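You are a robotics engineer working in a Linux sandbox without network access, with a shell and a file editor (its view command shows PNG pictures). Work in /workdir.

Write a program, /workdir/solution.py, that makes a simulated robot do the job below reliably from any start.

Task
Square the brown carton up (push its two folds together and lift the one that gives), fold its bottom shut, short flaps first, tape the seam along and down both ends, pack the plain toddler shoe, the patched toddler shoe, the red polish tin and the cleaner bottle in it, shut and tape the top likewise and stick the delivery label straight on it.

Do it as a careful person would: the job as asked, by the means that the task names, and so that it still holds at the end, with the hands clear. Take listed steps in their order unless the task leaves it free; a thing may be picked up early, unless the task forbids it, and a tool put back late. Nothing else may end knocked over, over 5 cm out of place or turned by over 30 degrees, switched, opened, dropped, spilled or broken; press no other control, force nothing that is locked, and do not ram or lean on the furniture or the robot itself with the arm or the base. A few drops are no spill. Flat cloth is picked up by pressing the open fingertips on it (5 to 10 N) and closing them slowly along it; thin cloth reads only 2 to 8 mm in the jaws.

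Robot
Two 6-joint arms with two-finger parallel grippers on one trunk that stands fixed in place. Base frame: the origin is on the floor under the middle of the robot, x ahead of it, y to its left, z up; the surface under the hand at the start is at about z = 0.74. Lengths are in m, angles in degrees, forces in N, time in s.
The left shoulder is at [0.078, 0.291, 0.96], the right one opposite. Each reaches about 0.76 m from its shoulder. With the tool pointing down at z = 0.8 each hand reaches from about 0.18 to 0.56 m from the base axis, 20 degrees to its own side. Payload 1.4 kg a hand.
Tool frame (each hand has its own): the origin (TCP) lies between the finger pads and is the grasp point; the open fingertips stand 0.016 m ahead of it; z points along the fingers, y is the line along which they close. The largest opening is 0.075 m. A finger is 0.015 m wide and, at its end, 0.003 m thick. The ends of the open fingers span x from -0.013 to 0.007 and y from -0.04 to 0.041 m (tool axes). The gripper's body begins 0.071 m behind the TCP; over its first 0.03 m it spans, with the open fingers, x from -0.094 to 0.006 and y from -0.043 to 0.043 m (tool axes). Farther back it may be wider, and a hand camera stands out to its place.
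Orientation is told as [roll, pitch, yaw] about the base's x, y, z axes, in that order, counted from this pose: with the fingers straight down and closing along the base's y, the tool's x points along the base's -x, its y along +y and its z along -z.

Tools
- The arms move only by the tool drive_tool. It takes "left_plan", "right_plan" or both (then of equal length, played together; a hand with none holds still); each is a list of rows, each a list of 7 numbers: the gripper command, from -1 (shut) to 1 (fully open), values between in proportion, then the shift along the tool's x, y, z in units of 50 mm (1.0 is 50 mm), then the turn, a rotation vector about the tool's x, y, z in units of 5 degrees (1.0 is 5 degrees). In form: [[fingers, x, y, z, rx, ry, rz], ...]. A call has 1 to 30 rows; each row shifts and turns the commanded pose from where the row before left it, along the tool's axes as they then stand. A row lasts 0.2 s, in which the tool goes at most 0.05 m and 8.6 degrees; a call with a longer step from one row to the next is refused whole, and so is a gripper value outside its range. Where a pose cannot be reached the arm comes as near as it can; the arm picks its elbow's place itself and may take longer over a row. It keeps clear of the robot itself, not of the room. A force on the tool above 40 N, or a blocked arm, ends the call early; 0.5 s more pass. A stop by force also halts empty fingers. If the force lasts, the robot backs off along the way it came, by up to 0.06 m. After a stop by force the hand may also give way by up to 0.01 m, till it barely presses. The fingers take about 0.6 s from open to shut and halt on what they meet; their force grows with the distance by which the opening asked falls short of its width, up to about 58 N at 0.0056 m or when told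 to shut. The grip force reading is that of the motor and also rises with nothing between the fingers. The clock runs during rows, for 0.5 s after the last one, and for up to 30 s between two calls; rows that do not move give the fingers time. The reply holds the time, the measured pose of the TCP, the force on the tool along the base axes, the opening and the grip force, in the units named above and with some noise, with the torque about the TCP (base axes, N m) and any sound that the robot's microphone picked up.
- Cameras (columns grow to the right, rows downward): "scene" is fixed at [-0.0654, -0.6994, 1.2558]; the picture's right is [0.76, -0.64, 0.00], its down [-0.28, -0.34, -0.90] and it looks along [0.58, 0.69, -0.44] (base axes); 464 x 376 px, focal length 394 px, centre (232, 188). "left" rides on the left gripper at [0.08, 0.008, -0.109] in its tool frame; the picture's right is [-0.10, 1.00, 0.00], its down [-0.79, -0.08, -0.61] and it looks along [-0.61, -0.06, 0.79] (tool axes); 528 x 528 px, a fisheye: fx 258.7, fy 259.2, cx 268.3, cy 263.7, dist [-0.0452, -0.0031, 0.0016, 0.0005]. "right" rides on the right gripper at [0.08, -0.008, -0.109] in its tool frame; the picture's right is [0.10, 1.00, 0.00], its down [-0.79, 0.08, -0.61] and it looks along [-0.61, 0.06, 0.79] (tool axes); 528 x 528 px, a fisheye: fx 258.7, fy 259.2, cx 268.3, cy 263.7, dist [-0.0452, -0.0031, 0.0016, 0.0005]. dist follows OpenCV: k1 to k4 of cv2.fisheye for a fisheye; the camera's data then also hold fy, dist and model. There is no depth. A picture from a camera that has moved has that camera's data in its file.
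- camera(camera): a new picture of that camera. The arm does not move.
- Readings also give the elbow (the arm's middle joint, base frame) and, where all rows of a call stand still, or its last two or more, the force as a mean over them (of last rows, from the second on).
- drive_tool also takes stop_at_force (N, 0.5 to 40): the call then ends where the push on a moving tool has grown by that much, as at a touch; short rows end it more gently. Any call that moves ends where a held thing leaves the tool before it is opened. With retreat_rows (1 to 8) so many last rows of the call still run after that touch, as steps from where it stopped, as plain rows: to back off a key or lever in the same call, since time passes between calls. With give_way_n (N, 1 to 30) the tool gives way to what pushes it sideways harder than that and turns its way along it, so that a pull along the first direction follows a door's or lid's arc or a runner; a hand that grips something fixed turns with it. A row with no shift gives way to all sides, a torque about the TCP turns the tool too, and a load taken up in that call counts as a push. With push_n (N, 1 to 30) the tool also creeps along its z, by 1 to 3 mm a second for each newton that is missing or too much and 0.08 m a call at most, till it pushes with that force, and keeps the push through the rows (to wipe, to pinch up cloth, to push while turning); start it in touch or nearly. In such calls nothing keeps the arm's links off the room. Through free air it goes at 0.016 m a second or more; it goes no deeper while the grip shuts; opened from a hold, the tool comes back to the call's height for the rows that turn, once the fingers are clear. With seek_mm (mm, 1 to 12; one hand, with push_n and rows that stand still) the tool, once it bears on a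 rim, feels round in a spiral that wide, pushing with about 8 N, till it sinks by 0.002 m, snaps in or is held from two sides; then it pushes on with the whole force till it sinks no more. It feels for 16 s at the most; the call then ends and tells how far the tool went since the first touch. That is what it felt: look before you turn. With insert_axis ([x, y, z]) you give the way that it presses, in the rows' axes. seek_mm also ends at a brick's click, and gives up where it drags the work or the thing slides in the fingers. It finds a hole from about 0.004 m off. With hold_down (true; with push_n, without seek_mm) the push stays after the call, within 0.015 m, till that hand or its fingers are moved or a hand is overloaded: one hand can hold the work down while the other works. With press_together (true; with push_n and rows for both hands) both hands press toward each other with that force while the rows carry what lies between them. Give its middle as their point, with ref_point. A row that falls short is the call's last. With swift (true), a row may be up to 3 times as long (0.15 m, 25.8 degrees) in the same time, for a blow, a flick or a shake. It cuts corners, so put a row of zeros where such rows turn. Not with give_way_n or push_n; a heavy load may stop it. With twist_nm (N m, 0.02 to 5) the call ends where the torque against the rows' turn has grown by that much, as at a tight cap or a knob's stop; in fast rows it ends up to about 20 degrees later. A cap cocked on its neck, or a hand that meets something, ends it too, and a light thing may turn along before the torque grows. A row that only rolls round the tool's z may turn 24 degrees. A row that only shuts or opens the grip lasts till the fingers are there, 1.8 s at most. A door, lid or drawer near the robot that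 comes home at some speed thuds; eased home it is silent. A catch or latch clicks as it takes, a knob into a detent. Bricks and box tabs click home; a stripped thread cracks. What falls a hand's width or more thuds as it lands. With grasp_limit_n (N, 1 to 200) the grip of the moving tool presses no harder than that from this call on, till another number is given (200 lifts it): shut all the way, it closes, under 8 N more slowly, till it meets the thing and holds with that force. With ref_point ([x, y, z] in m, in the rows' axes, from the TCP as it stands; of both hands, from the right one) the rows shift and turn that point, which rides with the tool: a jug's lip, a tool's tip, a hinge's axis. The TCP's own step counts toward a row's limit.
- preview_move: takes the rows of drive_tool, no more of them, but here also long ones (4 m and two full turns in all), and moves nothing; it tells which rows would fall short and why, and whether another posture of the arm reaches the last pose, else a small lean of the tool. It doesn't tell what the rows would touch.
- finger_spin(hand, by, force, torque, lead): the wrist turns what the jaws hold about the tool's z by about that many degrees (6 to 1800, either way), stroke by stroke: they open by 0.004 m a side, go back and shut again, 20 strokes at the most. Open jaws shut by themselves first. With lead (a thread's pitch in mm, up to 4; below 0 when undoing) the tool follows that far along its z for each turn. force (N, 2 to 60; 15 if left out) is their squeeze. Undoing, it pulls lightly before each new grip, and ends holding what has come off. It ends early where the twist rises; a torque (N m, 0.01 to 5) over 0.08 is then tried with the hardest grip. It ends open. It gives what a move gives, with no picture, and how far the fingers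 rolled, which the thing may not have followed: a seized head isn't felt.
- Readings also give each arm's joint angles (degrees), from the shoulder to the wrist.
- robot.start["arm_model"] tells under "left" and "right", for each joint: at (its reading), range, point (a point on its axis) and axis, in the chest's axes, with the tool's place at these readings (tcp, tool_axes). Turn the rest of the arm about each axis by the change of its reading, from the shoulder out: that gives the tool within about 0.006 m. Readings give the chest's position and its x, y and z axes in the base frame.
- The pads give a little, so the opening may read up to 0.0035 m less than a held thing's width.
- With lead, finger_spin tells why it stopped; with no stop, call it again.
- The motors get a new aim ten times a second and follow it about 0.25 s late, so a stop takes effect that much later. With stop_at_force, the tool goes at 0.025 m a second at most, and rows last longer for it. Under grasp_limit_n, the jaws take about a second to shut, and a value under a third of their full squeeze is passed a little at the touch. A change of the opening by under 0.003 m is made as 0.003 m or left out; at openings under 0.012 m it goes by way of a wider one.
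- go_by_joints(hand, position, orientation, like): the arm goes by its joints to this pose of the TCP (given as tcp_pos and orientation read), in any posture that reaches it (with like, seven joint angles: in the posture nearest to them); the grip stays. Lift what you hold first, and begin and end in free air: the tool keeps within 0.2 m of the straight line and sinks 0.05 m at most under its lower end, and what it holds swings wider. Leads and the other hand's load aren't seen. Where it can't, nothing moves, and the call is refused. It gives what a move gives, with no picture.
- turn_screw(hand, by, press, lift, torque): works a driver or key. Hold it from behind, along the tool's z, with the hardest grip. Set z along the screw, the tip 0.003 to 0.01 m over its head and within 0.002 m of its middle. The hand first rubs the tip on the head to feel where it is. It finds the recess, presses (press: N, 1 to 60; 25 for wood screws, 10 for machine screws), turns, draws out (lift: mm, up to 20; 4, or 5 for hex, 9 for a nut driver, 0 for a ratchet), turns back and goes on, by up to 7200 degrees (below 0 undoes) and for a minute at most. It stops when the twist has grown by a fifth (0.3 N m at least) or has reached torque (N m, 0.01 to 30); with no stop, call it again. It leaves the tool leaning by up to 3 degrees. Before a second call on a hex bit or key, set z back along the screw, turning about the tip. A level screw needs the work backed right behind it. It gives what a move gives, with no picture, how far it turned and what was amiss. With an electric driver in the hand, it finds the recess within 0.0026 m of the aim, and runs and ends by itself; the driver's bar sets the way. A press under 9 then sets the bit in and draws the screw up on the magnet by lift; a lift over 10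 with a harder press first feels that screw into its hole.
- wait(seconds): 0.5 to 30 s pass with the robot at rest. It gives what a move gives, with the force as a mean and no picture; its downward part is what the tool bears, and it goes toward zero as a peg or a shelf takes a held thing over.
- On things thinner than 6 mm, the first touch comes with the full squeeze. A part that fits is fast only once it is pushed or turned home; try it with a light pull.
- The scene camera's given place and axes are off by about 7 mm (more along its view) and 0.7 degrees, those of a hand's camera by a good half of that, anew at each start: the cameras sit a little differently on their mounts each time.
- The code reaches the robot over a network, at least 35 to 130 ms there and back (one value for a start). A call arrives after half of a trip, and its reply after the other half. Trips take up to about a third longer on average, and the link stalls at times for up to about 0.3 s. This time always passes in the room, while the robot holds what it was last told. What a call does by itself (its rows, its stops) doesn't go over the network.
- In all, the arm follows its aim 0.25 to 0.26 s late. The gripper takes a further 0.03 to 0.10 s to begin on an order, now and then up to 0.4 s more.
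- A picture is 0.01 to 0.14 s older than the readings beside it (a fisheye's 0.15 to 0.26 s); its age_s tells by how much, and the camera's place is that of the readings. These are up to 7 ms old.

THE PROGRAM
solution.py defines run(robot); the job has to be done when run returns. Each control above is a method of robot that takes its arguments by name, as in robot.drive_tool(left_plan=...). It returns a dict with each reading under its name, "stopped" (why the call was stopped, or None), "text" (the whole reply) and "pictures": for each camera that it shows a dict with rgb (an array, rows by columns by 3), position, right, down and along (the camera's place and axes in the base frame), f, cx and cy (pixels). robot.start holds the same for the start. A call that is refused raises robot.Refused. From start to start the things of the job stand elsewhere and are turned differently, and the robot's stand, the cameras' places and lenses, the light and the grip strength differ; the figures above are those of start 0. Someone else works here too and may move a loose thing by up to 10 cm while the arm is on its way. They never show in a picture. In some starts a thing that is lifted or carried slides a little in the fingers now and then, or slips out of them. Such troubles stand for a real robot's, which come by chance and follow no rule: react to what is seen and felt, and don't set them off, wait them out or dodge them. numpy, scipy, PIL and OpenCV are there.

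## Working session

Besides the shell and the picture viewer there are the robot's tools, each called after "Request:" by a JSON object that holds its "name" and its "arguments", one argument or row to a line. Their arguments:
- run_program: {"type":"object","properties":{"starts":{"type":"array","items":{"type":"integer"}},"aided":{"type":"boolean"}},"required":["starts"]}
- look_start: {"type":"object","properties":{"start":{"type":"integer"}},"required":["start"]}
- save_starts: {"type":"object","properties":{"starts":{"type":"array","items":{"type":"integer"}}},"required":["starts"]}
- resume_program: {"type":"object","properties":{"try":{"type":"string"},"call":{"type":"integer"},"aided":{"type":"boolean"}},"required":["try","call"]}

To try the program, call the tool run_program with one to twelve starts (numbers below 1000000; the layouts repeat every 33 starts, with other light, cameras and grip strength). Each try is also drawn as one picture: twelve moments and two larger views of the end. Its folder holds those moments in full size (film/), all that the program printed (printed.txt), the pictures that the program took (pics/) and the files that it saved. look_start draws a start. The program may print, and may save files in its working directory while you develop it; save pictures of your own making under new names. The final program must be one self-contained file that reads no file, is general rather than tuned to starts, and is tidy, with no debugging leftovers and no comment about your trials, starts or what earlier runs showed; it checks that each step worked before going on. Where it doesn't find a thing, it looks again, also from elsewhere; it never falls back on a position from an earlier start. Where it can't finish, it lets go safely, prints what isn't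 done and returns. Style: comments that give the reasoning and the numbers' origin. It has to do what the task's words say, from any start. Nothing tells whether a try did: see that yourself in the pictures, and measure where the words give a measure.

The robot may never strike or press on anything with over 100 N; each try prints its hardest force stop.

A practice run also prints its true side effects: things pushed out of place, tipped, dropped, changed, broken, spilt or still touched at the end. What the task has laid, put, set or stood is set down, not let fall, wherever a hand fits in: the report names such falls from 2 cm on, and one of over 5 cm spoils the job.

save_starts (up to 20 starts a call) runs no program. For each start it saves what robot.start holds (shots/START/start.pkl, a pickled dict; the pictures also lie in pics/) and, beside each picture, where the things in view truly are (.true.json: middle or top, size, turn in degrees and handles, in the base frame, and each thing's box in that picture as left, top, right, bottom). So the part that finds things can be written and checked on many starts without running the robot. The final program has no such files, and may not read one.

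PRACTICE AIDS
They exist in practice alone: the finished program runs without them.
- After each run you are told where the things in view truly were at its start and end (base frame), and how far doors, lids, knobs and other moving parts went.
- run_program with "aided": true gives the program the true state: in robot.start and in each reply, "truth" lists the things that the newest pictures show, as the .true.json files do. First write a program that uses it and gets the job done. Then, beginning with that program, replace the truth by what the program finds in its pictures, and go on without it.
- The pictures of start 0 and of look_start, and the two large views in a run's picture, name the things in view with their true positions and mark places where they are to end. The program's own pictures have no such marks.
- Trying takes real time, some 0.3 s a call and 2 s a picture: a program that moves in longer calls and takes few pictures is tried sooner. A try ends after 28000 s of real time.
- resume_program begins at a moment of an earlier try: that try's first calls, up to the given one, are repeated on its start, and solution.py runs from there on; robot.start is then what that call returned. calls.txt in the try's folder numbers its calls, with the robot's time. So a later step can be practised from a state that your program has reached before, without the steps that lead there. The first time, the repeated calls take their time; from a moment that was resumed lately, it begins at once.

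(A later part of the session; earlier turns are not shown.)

```bash
cd /workdir && ls && wc -l src/*.py
```

```text
__pycache__
ba0.py
ba1.py
ba2.py
build.sh
dry.py
dumptrue.py
exp_pack.py
fitk.py
go.py
last.sh
lay.py
lg.sh
mont.py
o1.py
o10.py
o11.py
o2.py
o3.py
o4.py
o5.py
o6.py
o7.py
o8.py
o9.py
pics
reach.py
runs
shape.py
shots
show.py
solution.py
src
start0
t1.py
t2.py
t3.py
v
vlib.py
zoom.py
   37 src/cam.py
   61 src/dev.py
   34 src/exp.py
  142 src/expbase.py
  134 src/kin.py
   41 src/probe1.py
   28 src/probe2.py
   23 src/probe3.py
   21 src/probe_base.py
    1 src/resume.py
  260 src/rig.py
   50 src/shape.py
  313 src/stages.py
 1145 total
```

```bash
cd /workdir && cat src/kin.py src/cam.py src/rig.py
```

```text
import functools
import math
import numpy as np
import cv2
from scipy import ndimage, optimize, spatial
from scipy.spatial.transform import Rotation

UP = np.array([0.0, 0.0, 1.0])
TABLE_Z = 0.74
HANDS = ("left", "right")
SIDE = {"left": 1.0, "right": -1.0}
FINGERS_DOWN = np.diag([-1.0, 1.0, -1.0])  # the tool's axes at orientation [0, 0, 0]


def vec(*a):
    return np.array(a, float)


def unit(v):
    v = np.asarray(v, float)
    return v / math.sqrt(v @ v)


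def cross(a, b):
    return vec(a[1] * b[2] - a[2] * b[1], a[2] * b[0] - a[0] * b[2], a[0] * b[1] - a[1] * b[0])


def cs(deg):
    return math.cos(math.radians(deg)), math.sin(math.radians(deg))


def rot(axis, deg):
    x, y, z = unit(axis)
    c, s = cs(deg)
    k = 1 - c
    return np.array([[c + x * x * k, x * y * k - z * s, x * z * k + y * s],
                     [x * y * k + z * s, c + y * y * k, y * z * k - x * s],
                     [x * z * k - y * s, y * z * k + x * s, c + z * z * k]])


def rot_z(deg):
    return rot(UP, deg)


def wrap(deg):
    return (deg + 180.0) % 360.0 - 180.0


def heading(v):
    return math.degrees(math.atan2(v[1], v[0]))


def turn_between(r0, r1):
    """Rotation vector in degrees, in r0's axes, that takes r0 to r1."""
    return np.degrees(Rotation.from_matrix(r0.T @ r1).as_rotvec())


def from_rpy(rpy):
    return Rotation.from_euler("xyz", rpy, degrees=True).as_matrix() @ FINGERS_DOWN


def to_rpy(r):
    return Rotation.from_matrix(r @ FINGERS_DOWN).as_euler("xyz", degrees=True)


def tool_axes(z, x):
    """Tool axes with the fingers along z and the camera's side (tool x) as near to x as may be."""
    z = unit(z)
    x = unit(np.asarray(x, float) - np.dot(x, z) * z)
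    return np.column_stack([x, cross(z, x), z])


# Link lengths and joint ranges, read off robot.start["arm_model"].
SHOULDER_Z, SHOULDER_R, UPPER_ARM = 0.96, 0.02, 0.264
FOREARM = (0.245, 0.06)
WRIST_LINK, HAND_LENGTH, TCP_OFFSET = 0.074, 0.1663, 0.044
JOINT_LO = vec(-148, -88, 2, -88, 2, -118)
JOINT_HI = vec(173, 118, 175, 88, 178, 118)


def arm_base(hand):
    return vec(0.06, 0.3 * SIDE[hand], SHOULDER_Z)


def arm_frames(hand, q):
    """Points along the arm (shoulder, elbow, wrist pitch, wrist, TCP) and the tool's axes."""
    s, y = SIDE[hand], vec(0, 1, 0)
    r = rot_z(-s * q[0])
    shoulder = arm_base(hand) + r @ vec(SHOULDER_R, 0, 0)
    r = r @ rot(y, q[1])
    elbow = shoulder + r @ vec(0, 0, UPPER_ARM)
    r = r @ rot(y, q[2] - 90)
    pitch = elbow + r @ vec(FOREARM[0], 0, FOREARM[1])
    r = r @ rot(y, q[3])
    wrist = pitch + r @ vec(WRIST_LINK, 0, 0)
    r = r @ rot_z(s * (q[4] - 90)) @ rot(vec(1, 0, 0), -s * q[5])
    tcp = wrist + r @ vec(HAND_LENGTH, 0, -TCP_OFFSET)
    return [shoulder, elbow, pitch, wrist, tcp], r @ np.array([[0, 0, 1.0], [0, 1, 0], [-1, 0, 0]])


def joints_for(hand, p, r):
    """Joint angles for a tool pose (elbow up, reaching forward), or None beyond the arm's length."""
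    s = SIDE[hand]
    w = p - HAND_LENGTH * r[:, 2] - TCP_OFFSET * r[:, 0] - arm_base(hand)
    yaw = math.atan2(w[1], w[0])
    c, n = math.cos(yaw), math.sin(yaw)
    local = np.array([[c, n, 0], [-n, c, 0], [0, 0, 1.0]]) @ r
    z = local[:, 2]
    pitch = math.atan2(-z[2], z[0])
    if pitch < -math.pi / 2:
        pitch += 2 * math.pi
    swing = math.asin(max(-1.0, min(1.0, z[1])))
    out = math.hypot(w[0], w[1]) - SHOULDER_R - WRIST_LINK * math.cos(pitch)
    high = w[2] + WRIST_LINK * math.sin(pitch)
    span, fore = math.hypot(out, high), math.hypot(*FOREARM)
    bend = (span ** 2 - UPPER_ARM ** 2 - fore ** 2) / (2 * UPPER_ARM * fore)
    if abs(bend) >= 1:
        return None
    bend = math.acos(bend)
    q2 = math.atan2(out, high) - math.atan2(fore * math.sin(bend), UPPER_ARM + fore * math.cos(bend))
    q3 = bend + math.atan2(FOREARM[1], FOREARM[0])
    q4 = (pitch - q2 - q3 + 1.5 * math.pi) % (2 * math.pi) - math.pi
    below = vec(-math.sin(pitch), 0, -math.cos(pitch))
    roll = math.atan2(np.dot(cross(below, local[:, 0]), z), np.dot(below, local[:, 0]))
    return np.degrees([-s * yaw, q2, q3, q4, math.pi / 2 + s * swing, -s * roll])


def joint_margin(hand, p, r):
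    """Degrees left to the nearest joint stop at a tool pose; below 0 where it is out of reach."""
    q = joints_for(hand, p, r)
    if q is None:
        return -90.0
    # The elbow is straight at 14 degrees, which is a stop of its own.
    return float(min(np.min(q - JOINT_LO), np.min(JOINT_HI - q), (q[2] - 20) / 2))


class Picture:
    """A picture with its camera's lens and pose: maps between pixels and places."""

    def __init__(self, data):
        self.rgb = np.asarray(data["rgb"])
        self.p = np.array(data["position"], float)
        u, _, vt = np.linalg.svd(np.column_stack([data["right"], data["down"], data["along"]]))
        self.r = u @ vt
        self.f = vec(data["f"], data.get("fy", data["f"]))
        self.c = vec(data["cx"], data["cy"]) - 0.5
        self.k = np.array(data["dist"], float) if data.get("model") == "fisheye" else None

    def _bend(self, t):
        return t * (1 + sum(k * t ** (2 * i + 2) for i, k in enumerate(self.k)))

    def pixels(self, points):
        q = (np.asarray(points, float) - self.p) @ self.r
        if self.k is None:
            return q[..., :2] / np.maximum(q[..., 2:], 1e-6) * self.f + self.c
        out = np.maximum(np.linalg.norm(q[..., :2], axis=-1, keepdims=True), 1e-12)
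        return q[..., :2] / out * self._bend(np.minimum(np.arctan2(out, q[..., 2:]), 1.6)) * self.f + self.c

    def rays(self, pixels):
        q = (np.asarray(pixels, float) - self.c) / self.f
        if self.k is None:
            d = np.concatenate([q, np.ones_like(q[..., :1])], axis=-1)
            return d / np.linalg.norm(d, axis=-1, keepdims=True) @ self.r.T
        out = np.maximum(np.linalg.norm(q, axis=-1, keepdims=True), 1e-12)
        grid = np.linspace(0, 1.6, 400)
        t = np.interp(out, self._bend(grid), grid)
        return np.concatenate([q / out * np.sin(t), np.cos(t)], axis=-1) @ self.r.T

    def on_level(self, pixels, z):
        d = self.rays(pixels)
        return self.p + d * (z - self.p[2]) / np.minimum(d[..., 2:], -1e-3)


class Trouble(Exception):
    """A step did not work out."""


class Pose:
    """A place and axes in the base frame; for a hand also the force that it is to press with there."""

    def __init__(self, p, r=np.eye(3), push=(0, 0, 0)):
        self.p, self.r, self.push = np.array(p, float), np.array(r, float), np.array(push, float)

    def __matmul__(self, other):
        return Pose(self.at(other.p), self.r @ other.r, self.push)

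    def at(self, local):
        return np.asarray(local, float) @ self.r.T + self.p

    def local(self, points):
        return (np.asarray(points, float) - self.p) @ self.r

    def inverse(self):
        return Pose(-self.r.T @ self.p, self.r.T)

    def shifted(self, by):
        return Pose(self.p + by, self.r, self.push)

    def pressing(self, push):
        return Pose(self.p, self.r, push)

    def toward(self, other, share):
        turn = Rotation.from_rotvec(np.radians(turn_between(self.r, other.r)) * share).as_matrix()
        return Pose(self.p + (other.p - self.p) * share, self.r @ turn, self.push + (other.push - self.push) * share)


def tool_pose(hand, q):
    points, r = arm_frames(hand, q)
    return Pose(points[-1], r)


def give_under(hand, q, point, force):
    """Degrees by which each joint yields to a force on a point (tool frame) of the hand."""
    here = tool_pose(hand, q).at(point)
    levers = [(tool_pose(hand, q + 0.01 * step).at(point) - here) / math.radians(0.01) for step in np.eye(6)]
    return np.degrees(np.array(levers) @ force / JOINT_STIFFNESS)


def find_way(start, end, free):
    """Joint postures from start to end with free straight legs between them: two random trees, then short cuts."""
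    if free(start, end):
        return [start, end]
    chance = np.random.default_rng(0)
    trees = [[[start]], [[end]]]  # each branch is the way from its root
    for turn in range(600):
        mine, theirs = trees[turn % 2], trees[1 - turn % 2]
        shares = chance.dirichlet((1, 1, 1))
        aim = shares @ [start, end, RAISED] + chance.normal(size=6) * (5 + turn / 15)
        aim = np.clip(aim, JOINT_LO + vec(6, 6, 30, 6, 6, 6), JOINT_HI - 6)
        branch = min(mine, key=lambda way: np.abs((way[-1] - aim) * SWEEP).sum())
        aim = branch[-1] + (aim - branch[-1]) * chance.uniform(0.2, 1)
        if not free(branch[-1], aim):
            continue
        mine.append(branch + [aim])
        for facing in sorted(theirs, key=lambda way: np.abs((way[-1] - aim) * SWEEP).sum())[:2]:
            if free(aim, facing[-1]):
                way = (mine[-1] + facing[::-1])[::-1 if turn % 2 else 1]
                short = [0]
                while short[-1] < len(way) - 1:
                    short.append(next(i for i in range(len(way) - 1, short[-1], -1)
                                      if i == short[-1] + 1 or free(way[short[-1]], way[i])))
                return [way[i] for i in short]
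    return None


OTHER = {"left": "right", "right": "left"}
SWEEP = np.radians(vec(0.55, 0.55, 0.45, 0.28, 0.2, 0.12))  # m that the hand goes, at most, for a degree of each joint
RAISED = vec(0, 0, 60, 60, 90, 0)  # a posture with the hand high over the table
JOINT_STIFFNESS = vec(300, 1000, 1000, 13, 16, 11)  # N m / rad: torque readings over the joints' lag
FINGERTIP = vec(-0.004, 0, 0.016)


class Rig:
    """Moves the hands through true poses: the joints' offsets and their give are taken out on the way."""

    def __init__(self, robot):
        self.robot = robot
        self.reply = robot.start
        self.offset = {h: np.zeros(6) for h in HANDS}
        self.trim = {h: np.zeros(6) for h in HANDS}
        self.aim = {h: self.read_pose(h) for h in HANDS}
        self.goal = dict(self.aim)
        self.grip = {h: 1.0 for h in HANDS}
        self.load = {h: (0.0, FINGERTIP) for h in HANDS}  # the weight in the hand, and its middle
        self.point = {h: FINGERTIP for h in HANDS}  # where a push is applied
        self.held = {h: np.zeros((0, 4)) for h in HANDS}  # the shape of what the hand holds, as balls
        self.blocks = {"table": (Pose((0.5, 0, TABLE_Z - 0.1)), vec(2, 2, 0.1)),  # what travel keeps clear of
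                       "stand": (Pose((-0.06, 0, 0.78)), vec(0.2, 0.45, 0.1))}

    def read_pose(self, hand):
        return Pose(self.reply[hand + "_tcp_pos"], from_rpy(self.reply[hand + "_orientation"]))

    def joints(self, hand):
        """The joint readings; the pose reading has more digits, so it is used where it can be."""
        read = self.read_pose(hand)
        q = joints_for(hand, read.p, read.r)
        return np.delete(self.reply[hand + "_joint angles"], 2) if q is None else q

    def pose(self, hand):
        """Where the hand truly is."""
        return tool_pose(hand, self.joints(hand) + self.offset[hand])

    def force(self, hand):
        return np.array(self.reply.get(hand + "_mean force", self.reply[hand + "_ft_force"]), float)

    def opening(self, hand):
        return self.reply[hand + "_opening"]

    def _command(self, hand, goal):
        q = joints_for(hand, goal.p, goal.r)
        if q is not None:
            weight, middle = self.load[hand]
            lead = self.trim[hand] - self.offset[hand]
            if weight:
                lead = lead + give_under(hand, q, middle, weight * UP)
            if goal.push.any():
                lead = lead + give_under(hand, q, self.point[hand], goal.push)
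            q = q + lead
        over = 90.0 if q is None else max(np.max(JOINT_LO + 0.3 - q), np.max(q - JOINT_HI + 0.3))
        if over > 8:
            raise Trouble(f"the {hand} hand cannot reach {np.round(goal.p, 3)} {q}")
        command = tool_pose(hand, q)
        if over > 0:
            # A few degrees beyond a wrist stop: keep the TCP's place and give up that much of the turn.
            for _ in range(6):
                held = tool_pose(hand, np.clip(q, JOINT_LO + 0.3, JOINT_HI - 0.3))
                near = joints_for(hand, command.p, held.r)
                q = q if near is None else near
            self.over = max(getattr(self, "over", 0), over)
            return tool_pose(hand, np.clip(q, JOINT_LO + 0.3, JOINT_HI - 0.3))
        return command

    def move(self, speed=0.15, spin=35.0, rest=0, **named):
        """Drive one hand or both through lists of poses, in step; other names go to drive_tool.

        Returns why the move was stopped, or None.
        """
        paths = {h: named.pop(h) for h in HANDS if h in named}
        paths = {h: [self.goal[h]] + ([p] if isinstance(p, Pose) else list(p)) for h, p in paths.items()}
        legs = max(len(p) for p in paths.values()) - 1
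        for path in paths.values():
            path += [path[-1]] * (legs + 1 - len(path))
        seconds = [max(max(np.linalg.norm(p[i + 1].p - p[i].p) / speed,
                           np.linalg.norm(turn_between(p[i].r, p[i + 1].r)) / spin,
                           np.linalg.norm(p[i + 1].push - p[i].push) / 10.0) for p in paths.values()) + 1e-6
                   for i in range(legs)]
        clock = np.concatenate([[0], np.cumsum(seconds)])
        places = np.interp(np.linspace(0, clock[-1], int(clock[-1] / 0.2) + 2)[1:], clock, np.arange(legs + 1))
        legs_at = np.minimum(places.astype(int), legs - 1)
        aims = {h: [self._command(h, path[i].toward(path[i + 1], s - i)) for i, s in zip(legs_at, places)]
                for h, path in paths.items()}
        for h, path in paths.items():
            aims[h] += [aims[h][-1]] * rest
            self.goal[h] = path[-1]
        return self._play(aims, named)

    def _play(self, aims, options):
        # A row may go 50 mm and 8.6 degrees; longer ones are split, for both hands alike.
        rows = {h: [] for h in aims}
        for i in range(len(next(iter(aims.values())))):
            pairs = {h: (steps[i - 1] if i else self.aim[h], steps[i]) for h, steps in aims.items()}
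            parts = 1 + int(max(max(np.linalg.norm(b.p - a.p) / 0.049, np.linalg.norm(turn_between(a.r, b.r)) / 8.4)
                                for a, b in pairs.values()))
            for h, (a, b) in pairs.items():
                rows[h] += [a.toward(b, (k + 1) / parts) for k in range(parts)]
        for first in range(0, len(next(iter(rows.values()))), 30):
            plans = {}
            for h, steps in rows.items():
                plans[h + "_plan"] = []
                for step in steps[first:first + 30]:
                    was = self.aim[h]
                    plans[h + "_plan"].append([self.grip[h], *(was.local(step.p) / 0.05).tolist(),
                                               *(turn_between(was.r, step.r) / 5).tolist()])
                    self.aim[h] = step
            self.reply = self.robot.drive_tool(**plans, **options)
            why = self.reply["stopped"] or ("fell short" if "short" in self.reply["text"] else None)
            if why:
                # The controller has taken the places that both hands got to as their new aims.
                self.aim = {h: self.read_pose(h) for h in HANDS}
                self.goal.update({h: self.pose(h) for h in aims})
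                return why
        return None

    def swing(self, **goals):
        """Free travel, straight in joint space, so that no joint passes its stop on the way."""
        paths = {}
        for h, goal in goals.items():
            self.trim[h] = np.zeros(6)
            now = self.goal[h]
            q0, q1 = joints_for(h, now.p, now.r), joints_for(h, goal.p, goal.r)
            if q1 is None:
                raise Trouble(f"the {h} hand cannot reach {np.round(goal.p, 3)}")
            paths[h] = [tool_pose(h, q0 + (q1 - q0) * s) for s in np.linspace(0, 1, 13)[1:]]
        return self.move(speed=0.21, spin=38.0, **paths)

    def balls(self, hand, q=None):
        q = joints_for(hand, self.goal[hand].p, self.goal[hand].r) if q is None else q
        return balls_at(hand, q, (self.grip[hand] + 1) * 0.0375, self.held[hand])

    def travel(self, hand, goal, room=0.03, speed=0.21):
        """Free travel by the joints, round the known things and the other arm."""
        other = self.balls(OTHER[hand])

        def gaps(q):
            balls = self.balls(hand, q)
            return balls[0, :3], vec(gap_between(balls, other), *(gap_to_block(balls, *b) for b in self.blocks.values()))

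        def clear(q):
            # Near either end less room will do, but it has to grow with the distance from there.
            tip, have = gaps(q)
            need = [gap - 0.003 + 0.3 * np.linalg.norm(tip - place) for place, gap in at_ends]
            return np.all(have >= np.minimum(room, np.min(need, axis=0)))

        def free(a, b):
            shares = np.linspace(0, 1, 2 + int(np.abs((b - a) * SWEEP).sum() / 0.02))[1:]
            return all(clear(a + (b - a) * k) for k in shares[np.argsort(abs(shares - 0.5))])

        self.trim[hand] = np.zeros(6)
        ends = [joints_for(hand, pose.p, pose.r) for pose in (self.goal[hand], goal)]
        if ends[1] is None:
            raise Trouble(f"the {hand} hand cannot reach {np.round(goal.p, 3)}")
        at_ends = [gaps(q) for q in ends]
        way = find_way(*ends, free)
        if way is None:
            raise Trouble(f"the {hand} hand finds no free way to {np.round(goal.p, 3)}")
        poses = [tool_pose(hand, a + (b - a) * k) for a, b in zip(way, way[1:])
                 for k in np.linspace(0, 1, 2 + int(np.abs(b - a).max() / 5))[1:]]
        return self.move(speed=speed, spin=speed * 180, **{hand: poses})

    def anchor(self, hand):
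        """In free air: make the controller's aim known again. Rows only tell steps, and a stop moves the aim."""
        read = self.read_pose(hand)
        self.reply = self.robot.go_by_joints(hand=hand, position=read.p.tolist(), orientation=to_rpy(read.r).tolist())
        self.aim[hand], self.goal[hand] = read, self.pose(hand)

    def settle(self, *hands, times=2):
        """In free air: lead the joints by what friction and sag have left them short of the goal."""
        for _ in range(times):
            for h in hands:
                miss = joints_for(h, self.goal[h].p, self.goal[h].r) - self.joints(h) - self.offset[h]
                self.trim[h] = np.clip(self.trim[h] + 0.8 * miss, -4, 4)
            self.move(**{h: self.goal[h] for h in hands})

    def fingers(self, rows=3, **named):
        """Set the openings (in m; 0 shuts) of one hand or both."""
        aims = {}
        for h in HANDS:
            if h in named:
                self.grip[h] = float(np.clip(named.pop(h) / 0.0375 - 1, -1, 1))
                aims[h] = [self.aim[h]] * rows
        return self._play(aims, named)
```

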